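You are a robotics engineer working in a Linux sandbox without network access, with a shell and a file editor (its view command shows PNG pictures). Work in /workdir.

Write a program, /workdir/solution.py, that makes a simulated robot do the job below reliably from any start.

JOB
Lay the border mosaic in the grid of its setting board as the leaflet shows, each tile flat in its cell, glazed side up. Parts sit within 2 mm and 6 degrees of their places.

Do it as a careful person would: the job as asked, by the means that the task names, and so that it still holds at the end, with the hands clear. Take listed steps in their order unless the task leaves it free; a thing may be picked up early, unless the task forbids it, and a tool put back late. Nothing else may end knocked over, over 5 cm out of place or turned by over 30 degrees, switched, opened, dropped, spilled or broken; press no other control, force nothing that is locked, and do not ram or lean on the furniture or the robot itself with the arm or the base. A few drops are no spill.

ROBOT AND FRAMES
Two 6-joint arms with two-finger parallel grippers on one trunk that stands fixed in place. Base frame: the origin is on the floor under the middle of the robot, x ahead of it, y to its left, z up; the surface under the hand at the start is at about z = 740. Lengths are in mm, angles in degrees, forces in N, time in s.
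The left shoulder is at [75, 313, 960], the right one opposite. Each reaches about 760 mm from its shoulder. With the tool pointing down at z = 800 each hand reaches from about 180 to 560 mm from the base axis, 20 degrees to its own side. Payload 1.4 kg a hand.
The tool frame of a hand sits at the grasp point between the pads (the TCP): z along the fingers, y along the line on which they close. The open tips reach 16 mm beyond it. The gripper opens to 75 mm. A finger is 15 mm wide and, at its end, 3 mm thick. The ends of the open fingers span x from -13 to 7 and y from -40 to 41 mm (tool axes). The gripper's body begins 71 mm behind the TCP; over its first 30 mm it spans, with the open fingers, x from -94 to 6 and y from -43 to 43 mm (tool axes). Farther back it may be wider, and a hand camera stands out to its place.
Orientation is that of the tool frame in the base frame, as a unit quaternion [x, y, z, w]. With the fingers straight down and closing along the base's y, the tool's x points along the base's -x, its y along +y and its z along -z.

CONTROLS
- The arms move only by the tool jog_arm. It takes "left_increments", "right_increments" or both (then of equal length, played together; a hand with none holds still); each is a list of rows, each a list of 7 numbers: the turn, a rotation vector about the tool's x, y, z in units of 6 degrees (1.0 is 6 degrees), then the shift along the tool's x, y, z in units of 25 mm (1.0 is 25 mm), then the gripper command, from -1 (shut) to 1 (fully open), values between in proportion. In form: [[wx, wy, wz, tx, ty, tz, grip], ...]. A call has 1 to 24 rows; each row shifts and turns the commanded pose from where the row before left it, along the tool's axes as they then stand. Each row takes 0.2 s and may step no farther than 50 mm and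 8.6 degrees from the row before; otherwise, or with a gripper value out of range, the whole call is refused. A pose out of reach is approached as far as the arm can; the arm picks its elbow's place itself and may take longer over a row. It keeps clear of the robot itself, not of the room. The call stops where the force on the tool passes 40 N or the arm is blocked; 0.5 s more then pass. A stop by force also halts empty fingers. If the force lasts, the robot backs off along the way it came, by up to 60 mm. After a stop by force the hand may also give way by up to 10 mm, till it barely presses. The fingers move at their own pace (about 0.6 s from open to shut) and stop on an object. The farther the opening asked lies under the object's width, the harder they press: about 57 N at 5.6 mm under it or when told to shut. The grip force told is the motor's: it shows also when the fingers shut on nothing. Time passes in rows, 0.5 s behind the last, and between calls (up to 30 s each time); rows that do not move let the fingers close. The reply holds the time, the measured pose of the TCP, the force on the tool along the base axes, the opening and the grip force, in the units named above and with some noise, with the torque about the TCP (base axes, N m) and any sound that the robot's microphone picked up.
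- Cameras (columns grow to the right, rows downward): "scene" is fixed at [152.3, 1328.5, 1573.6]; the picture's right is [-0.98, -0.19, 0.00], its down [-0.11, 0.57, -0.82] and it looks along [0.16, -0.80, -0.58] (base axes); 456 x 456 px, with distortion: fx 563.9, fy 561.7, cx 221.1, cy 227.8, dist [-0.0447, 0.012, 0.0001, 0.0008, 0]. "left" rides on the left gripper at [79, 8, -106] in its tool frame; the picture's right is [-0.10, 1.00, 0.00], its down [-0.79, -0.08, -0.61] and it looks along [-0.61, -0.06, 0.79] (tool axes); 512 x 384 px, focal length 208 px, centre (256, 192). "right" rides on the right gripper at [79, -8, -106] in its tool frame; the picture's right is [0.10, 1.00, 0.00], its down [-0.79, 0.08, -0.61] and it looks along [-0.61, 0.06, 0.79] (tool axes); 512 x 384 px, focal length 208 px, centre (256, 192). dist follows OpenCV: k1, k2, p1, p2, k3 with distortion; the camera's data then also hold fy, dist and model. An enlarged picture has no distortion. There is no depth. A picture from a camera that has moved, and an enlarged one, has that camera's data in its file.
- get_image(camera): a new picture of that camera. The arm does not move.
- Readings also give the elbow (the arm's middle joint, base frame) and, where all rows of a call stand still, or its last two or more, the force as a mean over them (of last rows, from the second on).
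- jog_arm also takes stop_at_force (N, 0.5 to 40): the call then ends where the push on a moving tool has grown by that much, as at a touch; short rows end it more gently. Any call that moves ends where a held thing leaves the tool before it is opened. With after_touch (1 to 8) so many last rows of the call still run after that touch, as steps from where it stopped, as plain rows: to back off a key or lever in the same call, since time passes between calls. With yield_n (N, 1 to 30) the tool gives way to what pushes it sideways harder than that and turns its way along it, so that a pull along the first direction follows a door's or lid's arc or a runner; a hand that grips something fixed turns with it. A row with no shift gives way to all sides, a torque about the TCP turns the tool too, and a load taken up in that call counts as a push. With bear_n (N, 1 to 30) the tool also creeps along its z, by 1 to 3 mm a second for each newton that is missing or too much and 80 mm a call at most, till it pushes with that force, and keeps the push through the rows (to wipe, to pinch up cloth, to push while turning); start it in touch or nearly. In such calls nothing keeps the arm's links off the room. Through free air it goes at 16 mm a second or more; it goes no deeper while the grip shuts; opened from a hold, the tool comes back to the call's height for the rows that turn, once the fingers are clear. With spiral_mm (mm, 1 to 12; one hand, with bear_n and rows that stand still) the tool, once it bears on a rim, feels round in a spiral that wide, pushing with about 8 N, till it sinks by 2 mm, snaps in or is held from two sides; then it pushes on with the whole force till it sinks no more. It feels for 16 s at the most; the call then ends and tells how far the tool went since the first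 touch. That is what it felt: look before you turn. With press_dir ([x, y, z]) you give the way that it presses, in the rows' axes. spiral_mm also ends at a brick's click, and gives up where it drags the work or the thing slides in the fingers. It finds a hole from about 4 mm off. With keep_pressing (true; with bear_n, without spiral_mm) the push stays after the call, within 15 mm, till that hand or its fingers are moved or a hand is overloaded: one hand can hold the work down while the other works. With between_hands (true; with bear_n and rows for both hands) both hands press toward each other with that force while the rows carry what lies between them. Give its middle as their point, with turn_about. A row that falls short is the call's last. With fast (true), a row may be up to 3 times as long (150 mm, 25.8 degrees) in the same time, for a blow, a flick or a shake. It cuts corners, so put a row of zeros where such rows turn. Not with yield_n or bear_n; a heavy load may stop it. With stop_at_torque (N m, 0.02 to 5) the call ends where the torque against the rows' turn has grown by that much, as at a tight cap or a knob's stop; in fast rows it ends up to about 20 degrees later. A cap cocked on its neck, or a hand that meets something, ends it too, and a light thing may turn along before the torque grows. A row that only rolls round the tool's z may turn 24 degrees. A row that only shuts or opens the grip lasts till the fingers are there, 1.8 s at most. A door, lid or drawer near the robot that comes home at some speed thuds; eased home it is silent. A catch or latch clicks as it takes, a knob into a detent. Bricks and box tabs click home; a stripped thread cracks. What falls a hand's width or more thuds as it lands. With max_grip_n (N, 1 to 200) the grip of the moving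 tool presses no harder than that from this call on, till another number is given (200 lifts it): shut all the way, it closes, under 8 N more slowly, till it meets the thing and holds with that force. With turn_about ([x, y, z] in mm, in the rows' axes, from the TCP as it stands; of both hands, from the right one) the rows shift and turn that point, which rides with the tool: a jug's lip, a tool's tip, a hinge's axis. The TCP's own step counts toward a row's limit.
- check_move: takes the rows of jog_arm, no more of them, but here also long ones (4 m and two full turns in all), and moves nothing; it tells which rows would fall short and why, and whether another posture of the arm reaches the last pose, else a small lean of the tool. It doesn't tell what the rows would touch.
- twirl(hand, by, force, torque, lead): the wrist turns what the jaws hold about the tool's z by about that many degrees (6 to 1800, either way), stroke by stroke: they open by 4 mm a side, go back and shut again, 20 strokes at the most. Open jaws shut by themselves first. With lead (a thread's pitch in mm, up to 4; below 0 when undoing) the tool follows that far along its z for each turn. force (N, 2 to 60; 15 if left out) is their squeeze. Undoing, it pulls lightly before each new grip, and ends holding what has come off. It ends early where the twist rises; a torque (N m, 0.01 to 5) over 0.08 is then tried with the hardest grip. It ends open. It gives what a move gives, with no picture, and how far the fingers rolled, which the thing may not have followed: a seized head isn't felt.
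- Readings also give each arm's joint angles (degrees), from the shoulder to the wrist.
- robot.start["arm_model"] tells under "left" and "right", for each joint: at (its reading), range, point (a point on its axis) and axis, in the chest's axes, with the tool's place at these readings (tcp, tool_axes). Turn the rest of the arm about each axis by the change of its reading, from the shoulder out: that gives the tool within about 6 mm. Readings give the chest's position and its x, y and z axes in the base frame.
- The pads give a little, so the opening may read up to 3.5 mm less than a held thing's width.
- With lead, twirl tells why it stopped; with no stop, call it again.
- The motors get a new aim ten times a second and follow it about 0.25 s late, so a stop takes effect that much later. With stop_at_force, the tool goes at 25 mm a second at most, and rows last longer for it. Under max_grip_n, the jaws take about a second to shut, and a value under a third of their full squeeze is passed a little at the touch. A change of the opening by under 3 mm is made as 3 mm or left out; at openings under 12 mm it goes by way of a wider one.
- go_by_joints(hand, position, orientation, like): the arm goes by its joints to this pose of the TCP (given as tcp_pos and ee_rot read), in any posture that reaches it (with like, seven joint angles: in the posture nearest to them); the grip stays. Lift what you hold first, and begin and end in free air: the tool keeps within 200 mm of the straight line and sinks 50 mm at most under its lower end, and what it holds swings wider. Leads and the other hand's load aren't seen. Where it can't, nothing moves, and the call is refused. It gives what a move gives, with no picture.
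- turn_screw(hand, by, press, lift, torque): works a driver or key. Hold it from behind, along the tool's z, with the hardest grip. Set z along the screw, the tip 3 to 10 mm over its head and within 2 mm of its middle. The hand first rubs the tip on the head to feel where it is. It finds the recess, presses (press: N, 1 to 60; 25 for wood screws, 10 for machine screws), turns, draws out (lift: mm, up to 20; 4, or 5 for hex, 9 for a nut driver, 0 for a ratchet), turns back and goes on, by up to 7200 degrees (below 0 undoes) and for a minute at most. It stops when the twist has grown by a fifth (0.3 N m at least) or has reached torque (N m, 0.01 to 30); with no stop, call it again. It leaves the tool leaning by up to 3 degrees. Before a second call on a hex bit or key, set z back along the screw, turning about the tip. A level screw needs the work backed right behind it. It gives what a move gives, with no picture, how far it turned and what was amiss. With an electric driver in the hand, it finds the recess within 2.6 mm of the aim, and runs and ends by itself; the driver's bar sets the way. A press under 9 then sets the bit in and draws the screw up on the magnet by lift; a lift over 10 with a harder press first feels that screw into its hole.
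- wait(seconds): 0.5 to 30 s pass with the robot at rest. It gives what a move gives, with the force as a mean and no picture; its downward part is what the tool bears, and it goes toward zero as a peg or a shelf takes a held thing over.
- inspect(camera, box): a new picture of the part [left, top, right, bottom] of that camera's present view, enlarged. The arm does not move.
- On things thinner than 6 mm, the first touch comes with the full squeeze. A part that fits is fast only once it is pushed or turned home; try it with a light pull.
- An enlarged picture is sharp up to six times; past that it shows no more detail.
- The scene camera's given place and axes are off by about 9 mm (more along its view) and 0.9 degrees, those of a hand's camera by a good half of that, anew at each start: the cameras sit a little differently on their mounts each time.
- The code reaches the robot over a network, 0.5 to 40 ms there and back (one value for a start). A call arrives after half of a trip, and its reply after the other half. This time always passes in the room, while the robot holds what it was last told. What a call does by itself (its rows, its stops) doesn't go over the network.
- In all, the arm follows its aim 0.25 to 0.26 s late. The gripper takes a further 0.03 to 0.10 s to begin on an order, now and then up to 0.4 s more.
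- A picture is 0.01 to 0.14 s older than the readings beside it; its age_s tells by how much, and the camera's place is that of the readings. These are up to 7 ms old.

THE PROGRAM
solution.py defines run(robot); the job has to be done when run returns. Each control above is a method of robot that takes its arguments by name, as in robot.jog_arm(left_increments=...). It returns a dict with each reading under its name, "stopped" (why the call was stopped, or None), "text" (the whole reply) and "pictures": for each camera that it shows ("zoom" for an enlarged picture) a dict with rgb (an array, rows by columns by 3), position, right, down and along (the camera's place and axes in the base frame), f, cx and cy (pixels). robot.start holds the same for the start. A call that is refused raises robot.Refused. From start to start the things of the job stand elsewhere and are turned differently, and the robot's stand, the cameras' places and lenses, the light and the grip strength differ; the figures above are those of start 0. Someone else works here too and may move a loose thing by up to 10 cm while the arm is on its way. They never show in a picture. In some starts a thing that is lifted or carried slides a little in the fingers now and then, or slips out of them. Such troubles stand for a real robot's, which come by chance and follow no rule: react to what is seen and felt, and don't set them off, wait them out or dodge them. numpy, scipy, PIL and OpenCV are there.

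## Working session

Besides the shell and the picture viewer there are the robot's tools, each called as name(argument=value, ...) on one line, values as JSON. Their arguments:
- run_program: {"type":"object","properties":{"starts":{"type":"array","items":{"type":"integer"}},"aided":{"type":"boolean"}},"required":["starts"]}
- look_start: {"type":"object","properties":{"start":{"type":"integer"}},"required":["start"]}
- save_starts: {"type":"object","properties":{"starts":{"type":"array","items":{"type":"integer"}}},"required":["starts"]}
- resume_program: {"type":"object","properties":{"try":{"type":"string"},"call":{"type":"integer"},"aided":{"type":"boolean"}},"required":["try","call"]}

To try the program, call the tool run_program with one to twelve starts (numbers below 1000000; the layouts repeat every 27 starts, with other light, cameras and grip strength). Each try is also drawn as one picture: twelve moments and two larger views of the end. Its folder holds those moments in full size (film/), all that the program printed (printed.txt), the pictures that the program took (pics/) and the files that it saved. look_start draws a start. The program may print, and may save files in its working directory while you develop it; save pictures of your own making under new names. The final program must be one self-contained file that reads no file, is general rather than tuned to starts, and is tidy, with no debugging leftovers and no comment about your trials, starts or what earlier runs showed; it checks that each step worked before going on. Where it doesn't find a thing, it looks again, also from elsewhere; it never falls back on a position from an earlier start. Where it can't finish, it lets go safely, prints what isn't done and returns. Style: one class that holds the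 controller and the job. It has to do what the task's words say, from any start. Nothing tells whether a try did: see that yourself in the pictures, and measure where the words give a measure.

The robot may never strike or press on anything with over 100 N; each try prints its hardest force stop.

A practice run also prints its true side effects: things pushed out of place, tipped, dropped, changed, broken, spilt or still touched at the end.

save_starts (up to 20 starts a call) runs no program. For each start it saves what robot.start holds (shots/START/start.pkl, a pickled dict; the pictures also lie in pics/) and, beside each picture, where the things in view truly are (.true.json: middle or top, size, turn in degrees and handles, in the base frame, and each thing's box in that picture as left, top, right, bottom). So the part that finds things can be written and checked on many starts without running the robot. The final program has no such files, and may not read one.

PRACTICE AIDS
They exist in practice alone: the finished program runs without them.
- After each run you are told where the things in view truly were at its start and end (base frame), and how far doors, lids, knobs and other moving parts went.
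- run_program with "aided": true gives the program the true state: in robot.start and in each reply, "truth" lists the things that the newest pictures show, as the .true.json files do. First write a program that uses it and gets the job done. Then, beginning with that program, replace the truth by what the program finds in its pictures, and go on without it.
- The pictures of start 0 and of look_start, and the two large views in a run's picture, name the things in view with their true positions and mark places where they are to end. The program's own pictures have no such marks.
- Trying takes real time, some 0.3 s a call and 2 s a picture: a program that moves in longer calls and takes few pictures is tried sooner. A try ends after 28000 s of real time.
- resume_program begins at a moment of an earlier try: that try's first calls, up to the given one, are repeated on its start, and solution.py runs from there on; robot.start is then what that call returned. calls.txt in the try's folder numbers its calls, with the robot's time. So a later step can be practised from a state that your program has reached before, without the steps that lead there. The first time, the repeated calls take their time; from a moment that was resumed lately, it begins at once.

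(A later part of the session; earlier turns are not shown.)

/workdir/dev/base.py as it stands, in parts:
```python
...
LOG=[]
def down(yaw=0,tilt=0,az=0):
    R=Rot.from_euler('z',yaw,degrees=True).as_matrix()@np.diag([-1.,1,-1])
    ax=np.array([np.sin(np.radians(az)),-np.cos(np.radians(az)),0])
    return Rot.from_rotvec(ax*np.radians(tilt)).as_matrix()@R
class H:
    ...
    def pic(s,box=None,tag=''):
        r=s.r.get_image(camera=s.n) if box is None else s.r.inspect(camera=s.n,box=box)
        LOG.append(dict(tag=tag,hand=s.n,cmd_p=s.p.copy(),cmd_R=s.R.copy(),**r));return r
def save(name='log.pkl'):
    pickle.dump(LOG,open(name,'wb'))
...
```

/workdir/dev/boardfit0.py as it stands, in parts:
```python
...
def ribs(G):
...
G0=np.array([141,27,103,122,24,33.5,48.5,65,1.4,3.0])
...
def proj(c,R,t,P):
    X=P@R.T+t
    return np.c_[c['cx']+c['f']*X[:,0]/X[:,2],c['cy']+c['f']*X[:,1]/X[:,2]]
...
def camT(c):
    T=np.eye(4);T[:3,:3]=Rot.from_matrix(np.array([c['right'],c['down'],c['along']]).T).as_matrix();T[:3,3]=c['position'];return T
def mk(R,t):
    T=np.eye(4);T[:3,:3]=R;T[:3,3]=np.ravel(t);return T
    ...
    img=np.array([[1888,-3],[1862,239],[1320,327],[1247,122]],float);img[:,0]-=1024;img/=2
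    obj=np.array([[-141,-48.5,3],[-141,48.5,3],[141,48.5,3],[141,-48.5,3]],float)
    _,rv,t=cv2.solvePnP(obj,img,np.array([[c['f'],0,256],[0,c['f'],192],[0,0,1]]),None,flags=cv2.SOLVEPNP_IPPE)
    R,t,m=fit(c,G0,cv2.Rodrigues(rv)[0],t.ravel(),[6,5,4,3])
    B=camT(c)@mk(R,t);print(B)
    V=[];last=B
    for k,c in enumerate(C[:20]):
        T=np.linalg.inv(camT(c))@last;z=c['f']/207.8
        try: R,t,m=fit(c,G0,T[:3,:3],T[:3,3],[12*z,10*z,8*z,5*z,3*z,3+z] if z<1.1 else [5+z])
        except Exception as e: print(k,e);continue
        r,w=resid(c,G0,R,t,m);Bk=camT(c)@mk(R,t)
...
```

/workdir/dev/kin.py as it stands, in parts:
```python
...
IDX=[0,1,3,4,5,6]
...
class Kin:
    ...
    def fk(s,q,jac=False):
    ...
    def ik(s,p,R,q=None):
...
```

```bash
cd /workdir; sed -i 's/obj=np.array(\[\[-141,-48.5,3\],\[-141,48.5,3\],\[141,48.5,3\],\[141,-48.5,3\]\],float)/obj=np.array([[-141,-48.5,3],[-141,48.5,3],[141,48.5,3],[141,-48.5,3]],float)*[1,1,1];img=img[[0,1,2,3]]/' dev/boardfit0.py
python3 - <<'E'
import re
s=open('/workdir/dev/boardfit0.py').read()
s=s.replace("_,rv,t=cv2.solvePnP(obj,img,np.array([[c['f'],0,256],[0,c['f'],192],[0,0,1]]),None,flags=cv2.SOLVEPNP_IPPE)","_,rv,t=cv2.solvePnP(obj,img,np.array([[c['f'],0,256],[0,c['f'],192],[0,0,1]]),None,flags=cv2.SOLVEPNP_SQPNP);print(camT(c)@mk(cv2.Rodrigues(rv)[0],t))")
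s=s.replace("print(B)\n","""print(B)
    im=cv2.resize(c['rgb'][...,::-1],None,fx=3,fy=3)
    for p,q in ribs(G0):
        x=proj(c,R,t,np.array([[*p,1.5],[*q,1.5]]))*3;cv2.line(im,tuple(x[0].astype(int)),tuple(x[1].astype(int)),(0,255,255))
    cv2.imwrite('pics/z.png',im[:600])
""")
open('/workdir/dev/boardfit0.py','w').write(s)
E
python3 dev/boardfit0.py | head -8
```

```text
[[  0.07   1.     0.04 349.35]
 [ -1.     0.07   0.02 247.37]
 [  0.02  -0.04   1.   773.87]
 [  0.     0.     0.     1.  ]]
[[  0.07   1.     0.05 349.39]
 [ -1.     0.07   0.01 245.89]
 [  0.01  -0.05   1.   775.24]
 [  0.     0.     0.     1.  ]]
```

View /workdir/pics/z.png

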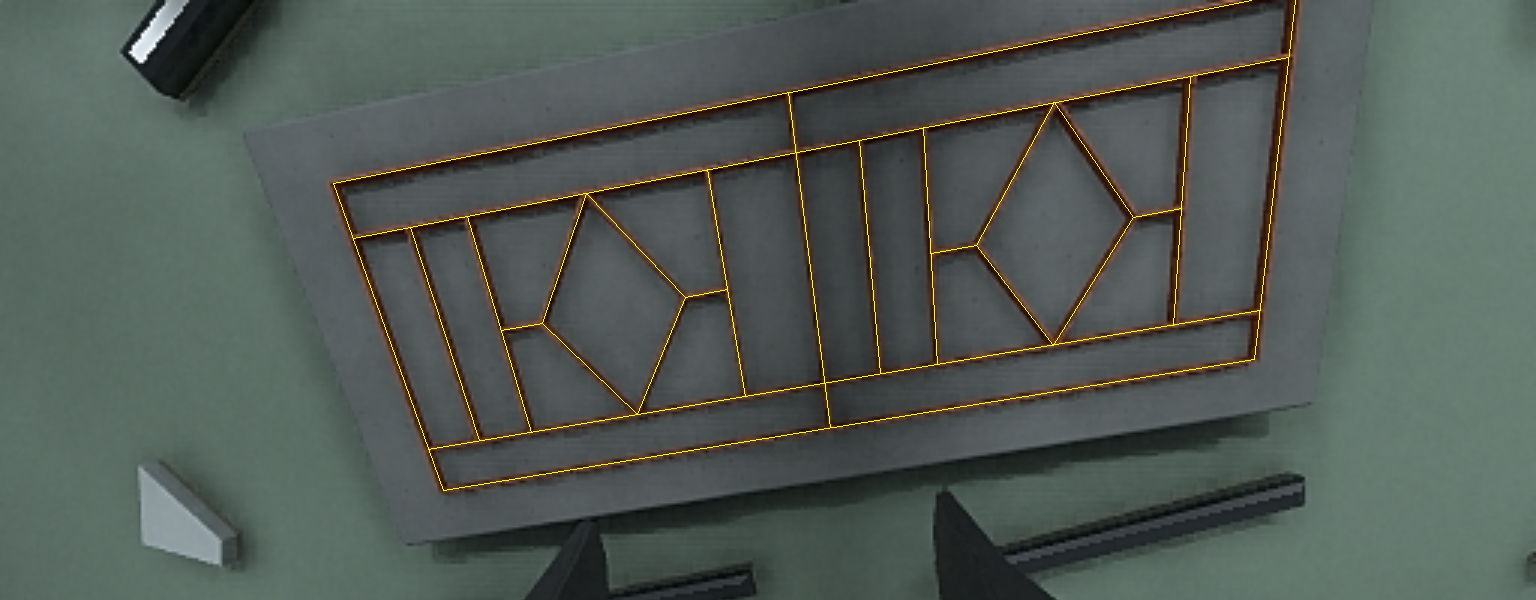

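```bash
cd /workdir; python3 dev/boardfit0.py | tail -21
```

```text
0 1.0 505 0.04 -1.4 [346.41 246.32 767.16] [ -2.91  -1.22 -86.51]
1 1.0 508 0.04 -1.32 [349.4  245.89 775.24] [ -3.06  -0.3  -85.97]
2 1.0 283 0.05 -1.1 [349.71 243.8  768.39] [ -2.69  -1.55 -86.88]
3 2.0 177 0.04 -1.18 [349.59 243.82 768.06] [ -2.4   -1.63 -86.9 ]
4 1.0 433 0.05 -1.13 [354.57 244.52 769.08] [ -2.57  -1.73 -86.73]
5 6.0 19 0.08 -5.16 [354.4  244.49 768.2 ] [ -4.57  -1.72 -86.68]
6 6.0 29 0.07 -2.69 [354.46 244.48 768.5 ] [ -2.4   -1.34 -86.69]
7 6.0 17 0.12 -2.8 [354.81 244.49 767.64] [ -2.95  -0.88 -86.46]
8 6.0 22 0.07 -2.1 [354.33 244.38 768.41] [ -2.35  -2.41 -86.61]
9 2.0 253 0.06 -1.34 [354.42 244.51 768.99] [ -2.4   -1.69 -86.73]
10 1.0 431 0.05 -1.12 [354.48 244.67 769.19] [ -2.62  -1.73 -86.74]
11 4.0 37 0.05 -2.43 [355.06 244.42 767.23] [ -1.62  -1.86 -86.82]
12 1.0 432 0.05 -1.13 [354.47 244.8  769.16] [ -2.61  -1.73 -86.73]
13 4.0 37 0.07 -2.15 [354.24 245.   769.53] [ -2.71  -1.89 -86.83]
14 1.0 432 0.05 -1.14 [354.48 244.83 769.2 ] [ -2.58  -1.73 -86.72]
15 4.0 37 0.03 8.03 [333.3  259.02 833.47] [-27.28  -1.89 -86.8 ]
16 1.0 402 0.05 -1.16 [355.82 245.33 768.28] [ -2.66  -1.74 -86.4 ]
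17 2.0 293 0.08 -1.31 [355.79 245.28 768.24] [ -2.58  -1.68 -86.4 ]
18 1.0 339 0.06 -1.2 [358.67 245.59 767.07] [ -2.63  -1.79 -86.29]
19 2.0 261 0.09 -1.16 [358.63 245.56 767.03] [ -2.59  -1.76 -86.38]
[ 27.02 103.04 122.04  24.01  33.5   48.5   65.03   1.39   3.07   1.19] 0.052710295253604045
```

```bash
cd /workdir; cat > dev/vis0.py <<'E'
import cv2
from scipy.ndimage import map_coordinates
def mk(R,t):
    T=np.eye(4);T[:3,:3]=R;T[:3,3]=np.ravel(t);return T
def camT(c): return mk(Rot.from_matrix(np.array([c['right'],c['down'],c['along']]).T).as_matrix(),c['position'])
def proj(c,T,P):
    X=P@T[:3,:3].T+T[:3,3];z=np.maximum(X[...,2],1)
    return np.stack([c['cx']+c['f']*X[...,0]/z,c['cy']+c['f']*X[...,1]/z],-1)
def back(c,T,uv,z):
    d=np.c_[(uv[:,0]-c['cx'])/c['f'],(uv[:,1]-c['cy'])/c['f'],np.ones(len(uv))]@T[:3,:3].T
    return T[:3,3]+d*((z-T[2,3])/np.minimum(d[:,2],-1e-3))[:,None]
def ribs():
    S=[]
    for u in (-141,0):
        l=u+65
        S+=[((u+w,-33.5),(u+w,33.5)) for w in (27,103,122)]
        S+=[((u+27,0),(l-24,0)),((l+24,0),(u+103,0))]+[((l+s*24,0),(l,t*33.5)) for s in(-1,1) for t in (-1,1)]
    S+=[((u,-48.5),(u,48.5)) for u in(-141,0,141)]+[((-141,v),(141,v)) for v in(-48.5,-33.5,33.5,48.5)]
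    S=np.array(S,float);P=[];D=[]
    for i,(p,q) in enumerate(S):
        L=np.linalg.norm(q-p);n=max(2,int(L/2.5))
        for t in (np.arange(n)+.5)/n:
            x=p+t*(q-p);a=np.delete(S,i,0);e=a[:,1]-a[:,0];tt=np.clip(((x-a[:,0])*e).sum(1)/(e*e).sum(1),0,1)
            if np.linalg.norm(a[:,0]+tt[:,None]*e-x,axis=1).min()>4.5: P.append([*x,1.5]);D.append([*(q-p)/L,0])
    return np.array(P),np.array(D)
RP,RD=ribs()
def orange(rgb):
    f=rgb.astype(np.float32);return (f[...,0]-f[...,1])/(f[...,0]+25)
def fitboard(c,T,rngs):
    f=c['rgb'].astype(np.float32);O=f[...,0]-f[...,1];h,w=O.shape
    for rng in rngs:
        a=proj(c,T,RP);tg=proj(c,T,RP+RD*.1)-a;tg/=np.linalg.norm(tg,axis=1)[:,None]+1e-9;n=np.c_[-tg[:,1],tg[:,0]]
        X=RP@T[:3,:3].T+T[:3,3];sc=c['f']/np.maximum(X[:,2],1)
        ok=(X[:,2]>20)&(a[:,0]>8)&(a[:,0]<w-8)&(a[:,1]>8)&(a[:,1]<h-8)
        a,tg,n,sc,P=a[ok],tg[ok],n[ok],sc[ok],RP[ok]
        if len(a)<10: return T,0,9
        s=np.linspace(-1,1,41)[None]*((rng+1.7)*sc+1.5)[:,None]
        pts=a[:,None,None]+s[:,:,None,None]*n[:,None,None]+np.arange(-1,2)[None,None,:,None]*(tg*sc[:,None]*.7)[:,None,None]
        pr=map_coordinates(O,[pts[...,1]-.5,pts[...,0]-.5],order=1,mode='nearest').mean(2)
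        base=np.percentile(pr,15,axis=1);pk=pr.max(1);W=np.clip((pr-base[:,None])/(pk-base+1e-3)[:,None]-.25,0,.4)
        good=(pk-base>12)&(W[:,0]==0)&(W[:,-1]==0)
        off=(W*s).sum(1)/(W.sum(1)+1e-9)
        if good.sum()<10: return T,0,9
        P,n,tgt=P[good],n[good],(np.sum(a*n,1)+off)[good];sc=sc[good]
        for it in range(5):
            X=P@T[:3,:3].T+T[:3,3];r=tgt-np.sum(proj(c,T,P)*n,1)
            g=np.c_[n,-(n*X[:,:2]).sum(1)/X[:,2]]*(c['f']/X[:,2])[:,None]
            m=X.mean(0);J=np.c_[np.cross(X-m,g),g];wt=1/(1+(r/(sc*rng*.15))**2)
            x=np.linalg.solve(J.T@(J*wt[:,None])+np.diag([1,1,1,1e-4,1e-4,1e-4]),J.T@(r*wt))
            R=Rot.from_rotvec(x[:3]).as_matrix();T=mk(R,m-R@m+x[3:])@T
    return T,int((abs(r)<.3*sc).sum()),float(np.median(abs(r/sc)))
def orange_pts(c):
    m=(orange(c['rgb'])>.15).astype(np.uint8)
    n,lab=cv2.connectedComponents(cv2.dilate(m,np.ones((5,5),np.uint8)))
    cnt=np.bincount(lab[m>0],minlength=n+1);k=cnt.argmax()
    y,x=np.nonzero((lab==k)&(m>0));return np.c_[x,y]+.5
def findboard(c):
    uv=orange_pts(c);P=back(c,camT(c),uv,765)[:,:2]
    (cx,cy),(w,h),a=cv2.minAreaRect(P.astype(np.float32));a=np.radians(a+(90 if h>w else 0))
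    best=(None,-1,0)
    for f in (0,np.pi):
        u=np.array([np.cos(a+f),np.sin(a+f)]);v=np.array([-u[1],u[0]]);sg=np.array([[-1,-1],[1,-1],[1,1],[-1,1]])
        img=np.array([uv[(P@(s*u+t*v)).argmax()] for s,t in sg])
        _,rv,t=cv2.solvePnP(np.c_[sg*[141.7,49.2],[1.5]*4],img,np.array([[c['f'],0,c['cx']],[0,c['f'],c['cy']],[0,0,1]]),None,flags=cv2.SOLVEPNP_SQPNP)
        r=fitboard(c,mk(cv2.Rodrigues(rv)[0],t),[4,3,2,1.5,1])
        if r[1]>best[1]: best=r
    return best
E
cat dev/kin.py dev/base.py dev/vis0.py > solution.py; cat >> solution.py <<'E'
def run(robot):
    L=H(robot,'left');K=Kin(robot.start,'left');Rr=H(robot,'right')
    Rr.go([300,-450,960],down(-20))
    c=robot.start['pictures']['left'];b=np.median(back(c,camT(c),orange_pts(c),765),axis=0);print('rough',b)
    def go(p,R,**k):
        q=K.ik(np.array(p,float),R)
        if not K.ok(q,8): print('skip',p,q);return False
        r=L.go(p,R,**k)
        if 'short by' in r['text']:
            print('SHORT',r['text'][-400:]);L.p=L.mp.copy();L.R=L.mR.copy()
        return True
    go([b[0]+40,b[1],910],down())
    c=L.pic()['pictures']['left'];T,n,e=findboard(c);B=camT(c)@T;print(B,n,e);b=B[:3,3]
    def shot(tag):
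        nonlocal B
        r=L.pic(tag=tag);c=r['pictures']['left'];T,n,e=fitboard(c,np.linalg.inv(camT(c))@B,[7,7,5,4,3,2,1,1])
        if n>80 and e<.1: B=camT(c)@T
        LOG[-1].update(T=T,n=n,e=e,read={k:v for k,v in L.last.items() if k.startswith('left')},truth=None)
        Bk=camT(c)@T;print('  ->',n,round(e,3),Bk[:3,3].round(2),Rot.from_matrix(Bk[:3,:3]).as_euler('xyz',degrees=True).round(2))
    rng=np.random.default_rng(1)
    for yaw in [0,30,60,90,90,75,45,15,-15,-40,-60,-60,-30,0]:
        for k in range(2):
            R=down(yaw+rng.uniform(-8,8),rng.uniform(0,18)*k,rng.uniform(0,360))
            p=b+[rng.uniform(-30,40),rng.uniform(-90,90),rng.uniform(55,120)]-R[:,0]*35
            if go(p,R): shot('cal')
    go(b+[0,-40,70],down(60));go(b+[0,-30,50],down(80));shot('cal')
    for d in [(8,0,0),(-8,0,0),(0,8,0),(0,-8,0),(0,0,8),(0,0,-8)]:
        L.go(L.p+d);shot('lash')
    for a in [3,-3]:
        L.go(L.p,Rot.from_euler('z',a,degrees=True).as_matrix()@L.R);shot('lash')
    for a in [3,-3]:
        L.go(L.p,Rot.from_euler('x',a,degrees=True).as_matrix()@L.R);shot('lash')
    for a in [3,-3]:
        L.go(L.p,Rot.from_euler('y',a,degrees=True).as_matrix()@L.R);shot('lash')
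    for r in LOG:
        for c in r.get('pictures',{}).values(): c.pop('rgb',None)
    save()
E
```

```text
(no output)
```

run_program(starts=[0,1,4])

```text
start 0: the program ran to its end; ended at 51 s after 86 calls; force stops 0; side effects: none; picture: runs/006_start0/film.png
truly, at the start (base frame, mm): wide bar tile middle [304.0, -132.0, 745.0], turned 87.0 degrees; lozenge tile middle [479.0, -101.0, 745.0], turned -88.0 degrees; narrow bar tile middle [426.0, 580.0, 745.0], turned -11.0 degrees; narrow bar tile middle [502.0, 66.0, 745.0], turned -178.0 degrees; corner tile middle [402.0, -4.0, 745.0], turned 153.0 degrees; corner tile middle [542.0, -12.0, 745.0], turned 125.0 degrees; corner tile middle [308.0, 497.0, 745.0], turned -77.0 degrees; corner tile middle [427.0, 662.0, 745.0], turned -29.0 degrees; pencil tile middle [235.0, 115.0, 747.0], turned 118.0 degrees; pencil tile middle [467.0, 144.0, 747.0], turned -88.0 degrees; wide bar tile middle [335.0, 662.0, 745.0], turned -96.0 degrees; lozenge tile middle [657.0, 494.0, 745.0], turned -165.0 degrees; narrow bar tile middle [233.0, -39.0, 745.0], turned -52.0 degrees; narrow bar tile middle [390.0, -138.0, 745.0], turned 100.0 degrees; corner tile middle [507.0, 548.0, 745.0], turned 48.0 degrees; corner tile middle [559.0, 473.0, 745.0], turned 52.0 degrees
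truly, at the end (base frame, mm): wide bar tile middle [304.0, -132.0, 745.0], turned 87.0 degrees; lozenge tile middle [479.0, -101.0, 745.0], turned -88.0 degrees; narrow bar tile middle [426.0, 580.0, 745.0], turned -11.0 degrees; narrow bar tile middle [502.0, 66.0, 745.0], turned -178.0 degrees; corner tile middle [542.0, -12.0, 745.0], turned 125.0 degrees; corner tile middle [308.0, 497.0, 745.0], turned -77.0 degrees; corner tile middle [427.0, 662.0, 745.0], turned -29.0 degrees; pencil tile middle [235.0, 115.0, 747.0], turned 118.0 degrees; pencil tile middle [467.0, 144.0, 747.0], turned -88.0 degrees; wide bar tile middle [335.0, 662.0, 745.0], turned -96.0 degrees; lozenge tile middle [657.0, 494.0, 745.0], turned -165.0 degrees; narrow bar tile middle [233.0, -39.0, 745.0], turned -52.0 degrees; narrow bar tile middle [390.0, -138.0, 745.0], turned 100.0 degrees; corner tile middle [507.0, 548.0, 745.0], turned 48.0 degrees; corner tile middle [559.0, 473.0, 745.0], turned 52.0 degrees; corner tile middle [571.0, 172.0, 745.0], turned -50.0 degrees
-> 289 0.052 [353.02 265.69 764.76] [ -3.13  -1.6  -86.4 ]
 l t 42.6 cmd [351.8 230.  836.6] err [-0.3  0.  -0.2] [-0.13  0.34  0.02] F [3.1, -0.8, -0.7] w 74.9 0.0 q [5.0, 15.4, 0.0, 121.5, 43.4, 89.9, 85.1] None [] 0.85
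  -> 301 0.044 [353.37 265.73 764.6 ] [ -3.04  -1.66 -86.5 ]
 l t 43.4 cmd [351.8 238.  836.6] err [-0.7 -0.6  0.1] [-0.15  0.18  0.02] F [1.2, -0.6, -0.9] w 74.9 0.1 q [3.6, 15.1, 0.0, 121.8, 43.3, 89.8, 83.7] None [] 0.85
  -> 291 0.041 [354.03 265.85 764.6 ] [ -3.04  -1.76 -86.45]
 l t 44.2 cmd [351.8 230.  836.6] err [-1.   0.6 -0. ] [-0.15  0.18 -0.14] F [-3.7, 0.3, 1.0] w 74.9 0.1 q [4.9, 15.2, 0.0, 121.7, 43.3, 89.9, 84.9] None [] 0.83
  -> 299 0.046 [353.46 264.19 764.46] [ -3.08  -1.66 -86.7 ]
 l t 45.0 cmd [351.8 230.  844.6] err [-0.7  1.1 -0.9] [-0.24  0.1   0.02] F [-0.1, 0.7, -1.3] w 74.9 0.0 q [4.8, 14.3, 0.0, 120.9, 44.9, 89.8, 84.8] None [] 0.78
  -> 307 0.046 [353.17 265.03 764.64] [ -3.1   -1.67 -86.61]
 l t 45.9 cmd [351.8 230.  836.6] err [-0.7  0.7  1.4] [-0.24  0.1   0.02] F [0.7, 1.0, 1.5] w 74.9 0.1 q [4.9, 15.1, 0.0, 121.6, 43.5, 89.8, 84.9] None [] 0.88
  -> 296 0.047 [353.07 264.75 764.48] [ -3.11  -1.69 -86.69]
 l t 46.7 cmd [351.8 230.  836.6] err [0.  0.4 0.2] [-0.14  0.33 -0.38] F [0.1, 0.7, 0.4] w 74.9 0.1 q [4.9, 15.0, 0.0, 121.9, 43.3, 89.9, 87.6] None [] 0.87
  -> 297 0.046 [353.39 264.65 764.33] [ -3.15  -1.69 -86.69]
 l t 47.5 cmd [351.8 230.  836.6] err [-0.2 -0.2 -0. ] [-0.16  0.01  0.18] F [-3.8, 0.3, 0.8] w 74.9 0.0 q [5.1, 15.2, 0.0, 121.7, 43.1, 89.9, 85.3] None [] 0.76
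  -> 302 0.043 [353.66 264.74 764.24] [ -3.17  -1.68 -86.74]
 l t 48.3 cmd [351.8 230.  836.6] err [-0.5  0.   0.2] [ 0.01 -0.02  0.1 ] F [-0.5, 0.0, 0.0] w 74.9 0.0 q [6.8, 15.1, 0.0, 121.2, 44.0, 93.0, 86.9] None [] 0.82
  -> 297 0.053 [353.25 265.09 763.91] [ -2.99  -1.49 -86.68]
 l t 49.1 cmd [351.8 230.  836.6] err [-0.7 -0.4  0.1] [0.09 0.07 0.34] F [4.6, -0.6, -0.9] w 74.9 0.0 q [5.3, 15.2, 0.0, 121.7, 43.2, 90.1, 85.6] None [] 0.82
  -> 302 0.044 [352.96 265.77 764.44] [ -3.13  -1.81 -86.46]
 l t 49.9 cmd [351.8 230.  836.6] err [0.  0.1 0.2] [ 0.17 -0.17  0.18] F [-4.2, 1.6, 1.0] w 74.9 0.1 q [5.0, 17.5, 0.0, 118.7, 46.6, 89.9, 85.2] None [] 0.93
  -> 302 0.043 [353.07 265.9  764.9 ] [ -3.34  -1.55 -86.4 ]
 l t 50.7 cmd [351.8 230.  836.6] err [ 0.  -0.4 -0. ] [0.03 0.32 0.02] F [1.8, 0.0, 0.1] w 74.9 0.1 q [5.1, 15.5, 0.0, 121.3, 43.5, 89.9, 85.1] None [] 0.83
  -> 298 0.05 [353.54 265.88 764.5 ] [ -2.95  -1.58 -86.59]

start 1: the program ran to its end; ended at 48 s after 82 calls; force stops 0; side effects: none; picture: runs/006_start1/film.png
truly, at the start (base frame, mm): wide bar tile middle [344.0, -124.0, 745.0], turned 112.0 degrees; lozenge tile middle [639.0, -314.0, 745.0], turned -95.0 degrees; narrow bar tile middle [527.0, 489.0, 745.0], turned -34.0 degrees; narrow bar tile middle [673.0, -88.0, 745.0], turned 177.0 degrees; corner tile middle [278.0, -188.0, 745.0], turned -6.0 degrees; corner tile middle [531.0, -260.0, 745.0], turned -54.0 degrees; corner tile middle [528.0, 390.0, 745.0], turned -111.0 degrees; corner tile middle [600.0, 654.0, 745.0], turned 102.0 degrees; pencil tile middle [445.0, -168.0, 747.0], turned -104.0 degrees; pencil tile middle [282.0, 180.0, 747.0], turned 76.0 degrees; wide bar tile middle [291.0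, 370.0, 745.0], turned 166.0 degrees; lozenge tile middle [272.0, 534.0, 745.0], turned 101.0 degrees; narrow bar tile middle [453.0, -344.0, 745.0], turned 148.0 degrees; narrow bar tile middle [623.0, -34.0, 745.0], turned -170.0 degrees; corner tile middle [374.0, 536.0, 745.0], turned 42.0 degrees; corner tile middle [626.0, 450.0, 745.0], turned -130.0 degrees
truly, at the end (base frame, mm): wide bar tile middle [344.0, -124.0, 745.0], turned 112.0 degrees; lozenge tile middle [639.0, -314.0, 745.0], turned -95.0 degrees; narrow bar tile middle [673.0, -88.0, 745.0], turned 177.0 degrees; corner tile middle [278.0, -188.0, 745.0], turned -6.0 degrees; corner tile middle [531.0, -260.0, 745.0], turned -54.0 degrees; corner tile middle [528.0, 390.0, 745.0], turned -111.0 degrees; corner tile middle [600.0, 654.0, 745.0], turned 102.0 degrees; pencil tile middle [445.0, -168.0, 747.0], turned -104.0 degrees; pencil tile middle [282.0, 180.0, 747.0], turned 76.0 degrees; wide bar tile middle [291.0, 370.0, 745.0], turned 166.0 degrees; lozenge tile middle [272.0, 534.0, 745.0], turned 101.0 degrees; narrow bar tile middle [453.0, -344.0, 745.0], turned 148.0 degrees; narrow bar tile middle [623.0, -34.0, 745.0], turned -170.0 degrees; corner tile middle [374.0, 536.0, 745.0], turned 42.0 degrees; corner tile middle [626.0, 450.0, 745.0], turned -130.0 degrees; corner tile middle [528.0, -69.0, 745.0], turned 139.0 degrees
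.28] [ -0.91   1.88 -88.27]
 l t 40.2 cmd [404.2 124.5 815.5] err [-0.2  1.3 -2.5] [ 0.19  0.31 -0.14] F [2.7, -0.6, -0.3] w 75.2 0.0 q [20.5, 32.2, 0.0, 102.6, 45.6, 90.1, 100.3] None [] 0.8
  -> 512 0.059 [408.06 149.98 764.41] [ -0.82   1.81 -88.54]
 l t 41.0 cmd [404.2 132.5 815.5] err [-1.3  0.9 -1.8] [0.19 0.31 0.18] F [2.0, -1.7, -1.8] w 75.2 0.0 q [19.4, 31.4, 0.0, 103.7, 45.3, 90.1, 99.4] None [] 0.85
  -> 498 0.063 [408.69 151.66 764.25] [ -0.96   1.83 -88.32]
 l t 41.8 cmd [404.2 124.5 815.5] err [-0.4  0.5 -0.5] [ 0.16 -0.01 -0.14] F [-1.9, 1.0, 0.5] w 75.2 0.1 q [20.6, 31.7, 0.0, 102.8, 45.5, 90.1, 100.5] None [] 0.8
  -> 509 0.057 [407.94 150.52 764.05] [ -0.99   1.81 -88.5 ]
 l t 42.5 cmd [404.2 124.5 823.5] err [-0.3  0.8 -2.1] [ 0.18  0.15 -0.14] F [1.2, -0.4, -1.6] w 75.2 0.0 q [20.5, 31.2, 0.0, 102.1, 47.0, 90.1, 100.4] None [] 0.91
  -> 524 0.061 [407.97 151.02 764.64] [ -0.88   1.81 -88.47]
 l t 43.3 cmd [404.2 124.5 815.5] err [ 0.1  0.8 -0.4] [ 0.09  0.07 -0.14] F [-0.6, -0.2, 0.6] w 75.2 0.0 q [20.5, 31.8, 0.0, 102.7, 45.6, 90.1, 100.4] None [] 0.93
  -> 507 0.063 [408.24 150.95 764.2 ] [ -0.95   1.81 -88.43]
 l t 44.1 cmd [404.2 124.5 815.5] err [-0.2  0.7 -1.1] [ 0.17  0.15 -0.38] F [2.5, -0.3, -0.7] w 75.2 0.0 q [20.6, 31.5, 0.0, 103.3, 45.4, 90.1, 103.2] None [] 0.83
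  -> 517 0.07 [408.14 150.56 764.49] [ -0.87   1.83 -88.47]
 l t 44.9 cmd [404.2 124.5 815.5] err [-0.1  0.8 -1.5] [0.09 0.07 0.18] F [-1.4, 1.3, 0.1] w 75.2 0.0 q [20.5, 31.9, 0.0, 102.8, 45.4, 90.1, 100.8] None [] 0.84
  -> 512 0.067 [407.93 150.71 764.16] [ -0.9    1.83 -88.51]
 l t 45.6 cmd [404.2 124.5 815.5] err [ 0.4  0.3 -0.9] [-0.24 -0.08  0.02] F [-2.2, 1.3, 0.6] w 75.2 0.0 q [21.7, 32.4, 0.0, 101.3, 47.3, 92.6, 101.7] None [] 0.82
  -> 501 0.071 [407.59 150.62 764.41] [ -0.82   1.92 -88.54]
 l t 46.4 cmd [404.2 124.5 815.5] err [-1.3  0.1 -1.7] [ 0.4  -0.12  0.18] F [1.4, -1.1, -0.2] w 75.2 0.1 q [20.8, 31.6, 0.0, 103.3, 45.0, 90.4, 101.0] None [] 0.83
  -> 506 0.063 [408.6  151.63 764.51] [ -0.86   1.75 -88.28]
 l t 47.2 cmd [404.2 124.5 815.5] err [-0.9 -0.2 -0.6] [ 0.09 -0.08 -0.23] F [-3.7, 0.8, -0.4] w 75.2 0.1 q [20.2, 34.0, 0.0, 99.4, 49.5, 89.1, 100.0] None [] 0.77
  -> 520 0.066 [407.94 151.92 764.13] [ -1.06   1.91 -88.4 ]
 l t 48.0 cmd [404.2 124.5 815.5] err [-1.6 -0.3 -0.9] [ 0.09  0.07 -0.3 ] F [3.1, -1.8, -1.0] w 75.2 0.1 q [20.7, 31.8, 0.0, 103.0, 45.4, 90.0, 100.4] None [] 0.79
  -> 503 0.064 [408.04 150.35 764.55] [ -0.88   1.82 -88.53]

start 4: the program ran to its end; ended at 48 s after 82 calls; force stops 0; side effects: none; picture: runs/006_start4/film.png
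truly, at the start (base frame, mm): wide bar tile middle [556.0, -240.0, 745.0], turned 125.0 degrees; lozenge tile middle [534.0, -109.0, 745.0], turned -65.0 degrees; narrow bar tile middle [572.0, 396.0, 745.0], turned 166.0 degrees; narrow bar tile middle [606.0, -353.0, 745.0], turned 13.0 degrees; corner tile middle [293.0, -145.0, 745.0], turned 86.0 degrees; corner tile middle [260.0, -331.0, 745.0], turned 96.0 degrees; corner tile middle [304.0, 371.0, 745.0], turned -112.0 degrees; corner tile middle [230.0, 463.0, 745.0], turned -129.0 degrees; pencil tile middle [514.0, 222.0, 747.0], turned -63.0 degrees; pencil tile middle [221.0, 76.0, 747.0], turned 67.0 degrees; wide bar tile middle [225.0, 559.0, 745.0], turned -99.0 degrees; lozenge tile middle [349.0, 452.0, 745.0], turned 77.0 degrees; narrow bar tile middle [440.0, -219.0, 745.0], turned 108.0 degrees; narrow bar tile middle [401.0, -332.0, 745.0], turned 22.0 degrees; corner tile middle [431.0, 397.0, 745.0], turned 73.0 degrees; corner tile middle [217.0, 195.0, 745.0], turned 105.0 degrees
truly, at the end (base frame, mm): wide bar tile middle [556.0, -240.0, 745.0], turned 125.0 degrees; lozenge tile middle [534.0, -109.0, 745.0], turned -65.0 degrees; narrow bar tile middle [572.0, 396.0, 745.0], turned 166.0 degrees; narrow bar tile middle [606.0, -353.0, 745.0], turned 13.0 degrees; corner tile middle [293.0, -145.0, 745.0], turned 86.0 degrees; corner tile middle [260.0, -331.0, 745.0], turned 96.0 degrees; corner tile middle [304.0, 371.0, 745.0], turned -112.0 degrees; corner tile middle [230.0, 463.0, 745.0], turned -129.0 degrees; pencil tile middle [514.0, 222.0, 747.0], turned -63.0 degrees; pencil tile middle [221.0, 76.0, 747.0], turned 67.0 degrees; wide bar tile middle [225.0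, 559.0, 745.0], turned -99.0 degrees; lozenge tile middle [349.0, 452.0, 745.0], turned 77.0 degrees; narrow bar tile middle [440.0, -219.0, 745.0], turned 108.0 degrees; narrow bar tile middle [401.0, -332.0, 745.0], turned 22.0 degrees; corner tile middle [431.0, 397.0, 745.0], turned 73.0 degrees; corner tile middle [217.0, 195.0, 745.0], turned 105.0 degrees
0.62  0.18 95.63]
 l t 40.0 cmd [367.2  81.6 802.7] err [-0.9  0.3 -1.2] [ 0.25  0.06 -0.23] F [4.6, -1.4, -1.0] w 75.1 0.1 q [29.3, 30.6, 0.0, 108.4, 41.2, 90.3, 109.0] None [] 0.88
  -> 397 0.053 [361.28 115.33 755.29] [-0.69  0.26 95.36]
 l t 40.8 cmd [367.2  89.6 802.7] err [-0.3  0.2 -1. ] [0.25 0.06 0.02] F [1.6, -1.5, -0.9] w 75.1 0.1 q [28.1, 29.9, 0.0, 109.4, 40.9, 90.3, 108.1] None [] 0.84
  -> 402 0.057 [363.18 117.44 755.91] [-0.56  0.21 95.61]
 l t 41.6 cmd [367.2  81.6 802.7] err [-1.2  0.3 -0.5] [ 0.22 -0.26 -0.23] F [-2.1, 1.9, 0.9] w 75.1 0.1 q [29.3, 30.2, 0.0, 108.8, 41.0, 90.3, 109.0] None [] 0.89
  -> 395 0.058 [361.28 115.79 755.44] [-0.54  0.24 95.35]
 l t 42.3 cmd [367.2  81.6 810.7] err [-1.   0.4 -1.9] [ 0.32 -0.03 -0.23] F [2.0, 0.7, -2.0] w 75.1 0.1 q [29.2, 29.6, 0.0, 108.0, 42.6, 90.3, 109.0] None [] 0.9
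  -> 398 0.06 [361.21 116.02 756.31] [-0.45  0.21 95.4 ]
 l t 43.1 cmd [367.2  81.6 802.7] err [-0.1  0.2  0.2] [ 0.24 -0.1  -0.23] F [0.2, -0.5, 0.8] w 75.1 0.1 q [29.2, 30.3, 0.0, 108.4, 41.3, 90.3, 109.0] None [] 1.12
  -> 395 0.051 [361.75 116.13 755.28] [-0.51  0.24 95.42]
 l t 43.9 cmd [367.2  81.6 802.7] err [-0.2  0.8 -1.5] [ 0.25  0.07 -0.22] F [1.2, -1.0, -0.8] w 75.1 0.0 q [29.2, 30.2, 0.0, 109.0, 40.9, 90.2, 112.0] None [] 0.74
  -> 389 0.069 [361.38 115.96 755.78] [-0.64  0.26 95.46]
 l t 44.6 cmd [367.2  81.6 802.7] err [ 0.4 -0.1 -0.3] [ 0.32 -0.03  0.34] F [-1.6, 1.5, 0.6] w 75.1 0.0 q [29.2, 30.5, 0.0, 108.2, 41.3, 90.2, 109.6] None [] 0.8
  -> 395 0.062 [361.4  115.84 755.34] [-0.48  0.22 95.4 ]
 l t 45.4 cmd [367.2  81.6 802.7] err [ 0.3 -0.4  0.1] [-0.09 -0.25 -0.07] F [-3.5, 2.4, 0.5] w 75.1 0.0 q [30.3, 31.1, 0.0, 106.6, 43.4, 92.7, 110.3] None [] 0.81
  -> 393 0.054 [361.6  116.23 755.6 ] [-6.900e-01  8.000e-02  9.528e+01]
 l t 46.2 cmd [367.2  81.6 802.7] err [ 0.2  0.4 -0.7] [ 0.16 -0.01  0.18] F [2.8, -1.9, -1.9] w 75.1 0.0 q [29.1, 30.5, 0.0, 108.4, 41.2, 90.2, 109.3] None [] 0.79
  -> 397 0.061 [362.43 117.07 756.  ] [-0.61  0.32 95.6 ]
 l t 47.1 cmd [367.2  81.6 802.7] err [ 0.4  0.7 -0.4] [ 0.11 -0.08  0.5 ] F [-3.1, 1.9, 0.6] w 75.1 0.1 q [28.4, 32.4, 0.0, 105.3, 44.9, 88.7, 108.8] None [] 0.9
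  -> 395 0.061 [361.22 117.83 755.16] [-9.000e-02 -2.600e-01  9.565e+01]
 l t 48.0 cmd [367.2  81.6 802.7] err [-0.2  0.9 -1.3] [0.18 0.15 0.02] F [4.1, -0.8, -1.7] w 75.1 0.0 q [29.0, 30.7, 0.0, 108.3, 41.3, 90.0, 109.0] None [] 0.87
  -> 393 0.057 [361.28 115.76 755.87] [-8.700e-01 -3.000e-02  9.527e+01]
```

```bash
cd /workdir; cat > dev/calfit.py <<'E'
import sys;sys.path.insert(0,'dev')
exec(open('dev/kin.py').read());exec(open('dev/base.py').read());exec(open('dev/vis0.py').read())
from scipy.optimize import least_squares
np.set_printoptions(precision=2,suppress=True,linewidth=220)
def se3(x): return mk(Rot.from_rotvec(np.radians(x[3:])).as_matrix(),x[:3])
def load(run,s):
    st=pickle.load(open(f'shots/{s}/start.pkl','rb'));K=Kin(st,'left')
    L=pickle.load(open(f'runs/{run}_start{s}/log.pkl','rb'));V=[];prev=None
    M=[]
    for r in L:
        if r['hand']!='left':continue
        if 'left_tcp_pos' in r: prev=globals().get('cur');globals()['cur']=np.array(r['left_joint angles'])[IDX]
        if 'T' in r and r['n']>80:
            c=r['pictures']['left'];rd=r['read']
            V.append(dict(tag=r['tag'],C=camT(c),T=r['T'],q=cur,dq=cur-prev,tool=mk(Rot.from_quat(rd['left_ee_rot']).as_matrix(),rd['left_tcp_pos'])))
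            M.append(np.linalg.inv(V[-1]['tool'])@V[-1]['C'])
    M0=mk(Rot.from_matrix(np.array(M)[:,:3,:3]).mean().as_matrix(),np.array(M)[:,:3,3].mean(0))
    for v in V:
        t=v['C']@np.linalg.inv(M0);v['q']=K.ik(t[:3,3],t[:3,:3],v['q'])
    return K,M0,V
def grav(K,q):
    p,R,J,A,P=K.fk(q,True)
    ms=[(1.5,(P[1]+P[2])/2,1),(1.0,(P[2]+P[3])/2,2),(.5,P[3],2),(.4,P[4],3),(.4,P[5],4),(.8,p-R[:,2]*100-R[:,0]*35,5)]
    t=np.zeros(6)
    for m,x,k in ms:
        for j in range(k+1): t[j]+=A[j]@np.cross(x-P[j],[0,0,-9.81*m])/1000
    return t
if __name__=='__main__':
  for s in (0,1,4):
    K,M0,V=load('006',s);print(s,len(V));print(M0)
    for v in V: v['g']=grav(K,v['q'])
    B0=V[0]['C']@V[0]['T'];y0=np.degrees(np.arctan2(B0[1,0],B0[0,0]))
    def res(x,full=False):
        o=[];B=se3(np.r_[x[:3],0,0,x[3]])
        for v in V:
            q=v['q']+x[4:10]+x[16:22]*v['g']-x[22:28]*np.clip(v['dq']/.5,-1,1)
            p,R,J,_,_=K.fk(q,True);a=mk(R,p);b=B@np.linalg.inv(v['T'])@np.linalg.inv(M0@se3(x[10:16]))
            e=np.r_[b[:3,3]-a[:3,3],np.degrees(Rot.from_matrix(b[:3,:3]@R.T).as_rotvec())]
            if full: o.append(np.r_[e,np.degrees(np.linalg.solve(J,np.r_[e[:3],np.radians(e[3:])])),v['dq'],v['g']])
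            else:o.append(e*[1,1,1,4,4,4])
        if full:return np.array(o)
        return np.r_[np.ravel(o),x[4:10]/5,x[10:13]/10,x[13:16]/1,x[16:22]/5,x[22:28]/2,(x[2]-760)/1]
    x=np.r_[B0[:3,3],y0,np.zeros(24)];x=least_squares(res,x).x
    print('B',x[:4],'off',x[4:10],'cam',x[10:16],'\ncomp',x[16:22],'lash',x[22:28]);r=res(x,True);print('rms',r[:,:12].std(0))
    if s==0: print(r)
E
python3 dev/calfit.py
```

```text
0 40
[[  -0.1    -0.79   -0.61   79.8 ]
 [   1.     -0.08   -0.06    7.69]
 [  -0.     -0.61    0.79 -106.28]
 [   0.      0.      0.      1.  ]]
B [363.62 264.81 786.04 -92.53] off [ -1.09  -9.35  12.48 -21.21  -1.74 -17.12] cam [-55.76  40.68 -28.52   0.89  12.86  -2.89] 
comp [  0.     0.44   0.7   -8.45 -10.78  -8.39] lash [-0.09  0.4  -0.49 -0.77 -0.36  0.02]
rms [7.3  4.67 8.73 3.22 6.05 0.82 2.28 4.9  8.28 9.28 4.2  2.17]
[[  9.85  -1.   -15.02  10.64  10.37   3.33   3.67  13.24 -17.13  15.65   9.9    5.41  -4.5    2.6    4.5   -7.1    0.    -4.2    0.    12.     6.32   0.08   0.01   0.  ]
 [ 19.29  21.    13.52   1.7    3.79   0.7   -2.52   5.35 -10.86   9.31   1.96  -1.8  -13.    -7.6   14.1    0.7   -1.9   -7.9    0.    10.41   5.87  -0.14   0.02  -0.  ]
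 [  0.42   2.1  -10.12   6.88   4.14  -0.14   2.66   5.04  -5.35   5.5    6.44   1.41  13.4   -0.6    0.1   -6.6    1.4   35.3    0.    10.58   6.12   0.1    0.05  -0.  ]
 [ -1.45   6.24  -5.08  -2.96  -8.81   0.03  -2.8   -6.84  10.36 -11.93  -3.61  -2.29 -11.3   -6.5    1.2    5.2   -4.3  -13.2    0.     9.71   6.3    0.09   0.08  -0.01]
 [ -4.57   1.06  11.33  -0.3    0.8   -0.01  -0.36  -1.59  -1.17   3.54  -0.43  -0.29   5.8   -8.9   10.7   -1.9    4.6   48.     0.     8.21   6.29   0.13   0.07  -0.  ]
 [ -3.48  -5.36   6.1   -2.03   1.12  -0.04  -0.1   -0.13  -1.06   2.63  -1.81   0.12 -13.8   11.1  -12.7    3.3   -1.1  -20.9    0.    10.02   6.26   0.06   0.07   0.  ]
 [ -1.91   1.46  10.9   -1.08   1.51  -0.39  -0.9   -0.14  -2.81   4.72  -0.91  -1.13  -4.6  -17.    21.4   -6.     1.    17.5    0.     7.09   6.18   0.13   0.07  -0.  ]
 [ -3.93  -0.15  -1.51   1.34   2.72   1.15   1.11   0.6   -1.19   2.74   2.37   1.73   2.6    2.6    0.2   -4.3   -4.3   11.9    0.     7.47   6.14   0.19   0.12  -0.  ]
 [ -6.07  -3.23   0.6    1.76  -0.02   0.22   1.68  -1.46   1.16   0.28   2.09   1.51  13.8    6.3  -10.2    5.4    4.2    6.7    0.     8.67   6.25   0.15   0.07  -0.  ]
 [ -9.06  -1.46  -9.8   -1.97 -16.6   -0.08  -4.25 -10.87  20.2  -24.09  -8.25  -2.6  -21.8    6.    -2.5   -3.8   -0.9  -21.5    0.     9.52   6.09   0.13   0.08  -0.  ]
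 [  1.59   1.17  -5.17  -4.07 -10.77  -0.57  -3.84  -5.15  10.38 -14.21  -7.81  -2.84   2.6    2.1   -0.3   -1.6    0.8  -10.6    0.     9.76   6.     0.12   0.06  -0.  ]
 [  1.99  -6.64  -1.18   1.04   2.69   1.58   1.87   1.47  -2.45   2.85   1.97   3.14  15.5   -2.     3.8   -5.3  -10.2   14.5    0.     9.48   6.04   0.24   0.19  -0.01]
 [  1.08   4.69  10.98  -4.52   2.62  -0.53  -3.17   2.38  -5.23   6.38  -4.53  -2.94  -9.4   -7.5   -0.8   11.8   10.5  -28.7    0.     8.44   6.24   0.1    0.05  -0.  ]
 [  6.37   3.3   -0.18  -1.86   1.28   0.64  -0.97   2.85  -3.57   2.62  -1.35  -0.45  -6.7   18.9   -8.6    1.9  -10.3   -8.6    0.    10.63   5.41  -0.28   0.15  -0.  ]
 [ -7.21   5.95  -0.3   -4.59  -1.13  -0.86  -3.37  -2.37   3.64  -2.65  -5.14  -3.4   22.3   -9.6    5.7   -7.8    9.9   -6.8    0.     9.7    5.96   0.08   0.04  -0.  ]
 [ -8.64   8.3    3.84  -7.19   4.09  -1.39  -5.29   0.25  -0.84   3.48  -8.52  -5.68   4.7    0.2   -1.6    3.5    1.7    2.5    0.     9.74   5.95   0.01   0.02   0.  ]
 [-13.87  -0.61   6.29  -3.26  -2.53  -1.    -1.13  -5.66   6.64  -3.73  -3.35  -1.58  -4.3    6.9  -10.8    1.3   -1.4  -43.7    0.    11.04   6.19   0.09  -0.02  -0.  ]
 [ -2.19  -3.44  -1.64  -2.94   3.32  -1.9   -1.02   2.54  -3.21   4.42  -3.68  -2.06  -3.9   -7.5   13.8  -10.6  -10.1    8.2    0.     9.74   6.06   0.23   0.11  -0.01]
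 [-11.59   2.88 -10.7   -1.63  -3.66  -0.79   0.07  -4.54   8.87  -8.3   -0.42  -0.66  18.3   -0.3   -7.8   12.3    9.9   -4.5    0.     9.88   6.25   0.09  -0.01  -0.  ]
 [ -4.14  -3.46  -1.7   -2.85  -3.98  -0.51  -0.4   -4.1    6.09  -6.37  -2.31  -0.55 -10.4    3.8   -0.4   -1.3    1.6  -15.4    0.    10.3    6.08   0.03  -0.05   0.  ]
 [  6.06  -3.64  -6.62   1.29 -11.8    0.32   2.95  -5.5   11.1  -16.43   5.51   2.35   9.5   -3.4    5.9   -4.2   -1.1  -12.     0.     9.72   6.03   0.09  -0.04  -0.  ]
 [  1.48  -4.41 -22.18   1.65 -15.17   0.6    4.74  -6.11  16.33 -23.06   8.65   4.18   6.7    0.4   -2.3    3.7    2.6   -0.9    0.     9.81   6.06   0.04  -0.08   0.  ]
 [-23.15  -4.17   5.28   0.02 -10.83  -0.17   2.58 -13.28  18.01 -15.38   2.66   1.98 -13.1    1.7   -9.1    5.4   -2.8    0.3    0.    10.39   6.36   0.1   -0.04  -0.  ]
 [ 14.46  -1.08   6.75  -1.49  11.8   -0.5   -1.87  10.37 -18.64  19.7   -3.85  -1.74 -17.1    7.6  -11.6    9.2   -7.2   10.     0.    11.24   6.07   0.09  -0.02  -0.  ]
 [  3.79  -0.57  15.45  -2.98   8.01   0.02  -2.4    5.12 -12.05  13.24  -5.73  -2.04  10.4    7.4  -19.5   16.5    5.4   18.1    0.    12.53   6.29  -0.05  -0.06   0.01]
 [  1.71  -6.41  21.12  -3.24   7.95  -0.57  -1.01   5.09 -12.85  15.18  -4.56  -0.91 -12.    -7.3    7.    -3.8   -5.2    5.1    0.    11.62   6.42   0.07   0.01   0.  ]
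 [  9.8    2.12  13.8   -2.9    3.08   0.06  -1.9    3.2   -7.49   7.25  -3.    -2.19  -2.     2.5    1.     7.9   -3.3    4.9    0.    11.56   5.99  -0.29   0.05  -0.  ]
 [  2.77  -3.09  -1.74   1.75   0.41  -0.13   1.71   0.98  -1.23   0.73   2.     1.2   -2.    -0.5    6.    -5.3    0.2   17.9    0.     8.17   5.53   0.14   0.07   0.  ]
 [  0.3   -2.65  -8.38   1.83   0.54  -0.02   1.64   1.71  -0.17  -0.93   2.09   1.22  -0.3    1.5   -2.2    0.6    0.     0.1    0.     8.46   5.57   0.15   0.07  -0.  ]
 [  3.71  -1.75  -2.12   1.84   0.32   0.13   1.49   1.09  -1.26   0.55   2.1    1.23   0.    -1.5    2.2   -0.4    0.1    0.1    0.     8.17   5.53   0.14   0.07   0.  ]
 [  3.78  -1.64  -3.19   1.8    0.3   -0.03   1.46   1.29  -1.13   0.17   2.03   1.05  -1.4   -0.3    0.3   -0.1   -0.1   -1.4    0.     8.12   5.52   0.14   0.07   0.  ]
 [  1.05   0.38  -6.04   1.81   0.78   0.44   1.03   1.56  -0.65  -0.06   2.02   1.08   1.3    0.1   -0.1    0.     0.1    1.2    0.     8.14   5.53   0.14   0.07   0.  ]
 [  1.9   -0.82  -3.97   1.89  -0.13   0.23   1.35   0.73  -0.16  -0.64   2.16   1.19  -0.1   -0.9   -0.8    1.6   -0.1   -0.1    0.     8.09   5.63   0.14   0.07   0.  ]
 [  1.36  -0.42  -5.61   1.94   1.26   0.36   1.27   1.87  -1.28   0.73   2.16   1.2    0.1    0.8    0.7   -1.4    0.     0.1    0.     8.13   5.55   0.14   0.07   0.  ]
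 [  2.91  -1.14  -4.31   2.2    0.36   0.39   1.61   1.28  -0.9    0.05   2.53   1.53   0.    -0.1    0.3   -0.2    0.1    2.7    0.     8.11   5.53   0.14   0.07   0.  ]
 [ -1.56  -0.23  -7.11   1.99   1.18   0.41   1.29   1.51  -0.39   0.15   2.22   1.25   0.2    0.2   -0.2   -0.2    0.    -2.3    0.     8.15   5.53   0.15   0.07  -0.  ]
 [  1.76   0.15  -4.78   1.34  -0.12  -0.14   0.78   1.05  -0.09  -0.93   1.45   0.36   1.7   -0.1   -0.5    0.9    3.1    1.6    0.     8.16   5.56   0.14   0.04   0.  ]
 [  2.09  -0.78  -4.89   2.5    0.84   0.05   1.68   1.59  -1.26   0.63   2.74   1.18  -1.5    0.1    0.5   -0.8   -2.9   -1.3    0.     8.13   5.54   0.15   0.07   0.  ]
 [  0.32  -1.09  -6.57   2.23  -0.43   0.01   1.6    0.65   0.62  -1.61   2.47   1.27  -0.3    2.3   -3.     3.4   -0.2   -0.4    0.     8.49   5.49   0.06   0.07   0.  ]
 [  2.98  -1.56  -2.08   1.83   0.56   0.22   1.43   1.1   -1.31   0.84   2.07   1.26   0.1   -2.     2.6   -3.1    0.    -0.1    0.     8.18   5.53   0.14   0.07   0.  ]]
1 39
[[  -0.1    -0.79   -0.61   79.88]
 [   1.     -0.08   -0.06    7.63]
 [  -0.     -0.61    0.79 -106.34]
 [   0.      0.      0.      1.  ]]
B [411.83 144.78 760.29 -90.4 ] off [-0.   -0.93  0.82 -2.16 -1.42 -1.91] cam [-0.72 -1.96  3.88 -0.06  0.07  0.14] 
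comp [-0.    0.04 -0.    1.06 -1.19  0.56] lash [ 0.05  0.03 -0.01  0.    0.08  0.09]
rms [0.39 0.69 0.49 0.12 0.08 0.12 0.11 0.11 0.14 0.12 0.12 0.09]
4 37
[[  -0.1    -0.79   -0.61   79.83]
 [   1.     -0.08   -0.06    7.78]
 [  -0.     -0.61    0.79 -106.3 ]
 [   0.      0.      0.      1.  ]]
B [354.47 123.14 767.44  92.53] off [-0.6  -3.2   1.96 -5.28 -0.14 -1.73] cam [ -3.07  15.8  -25.48   0.54   0.27   2.36] 
comp [-0.    0.2   0.7  -1.34 13.   -3.98] lash [ 0.08  0.21  0.15  0.07 -0.34  0.43]
rms [3.39 4.77 6.1  4.47 3.1  0.74 2.24 3.14 5.52 5.44 4.5  2.8 ]
```

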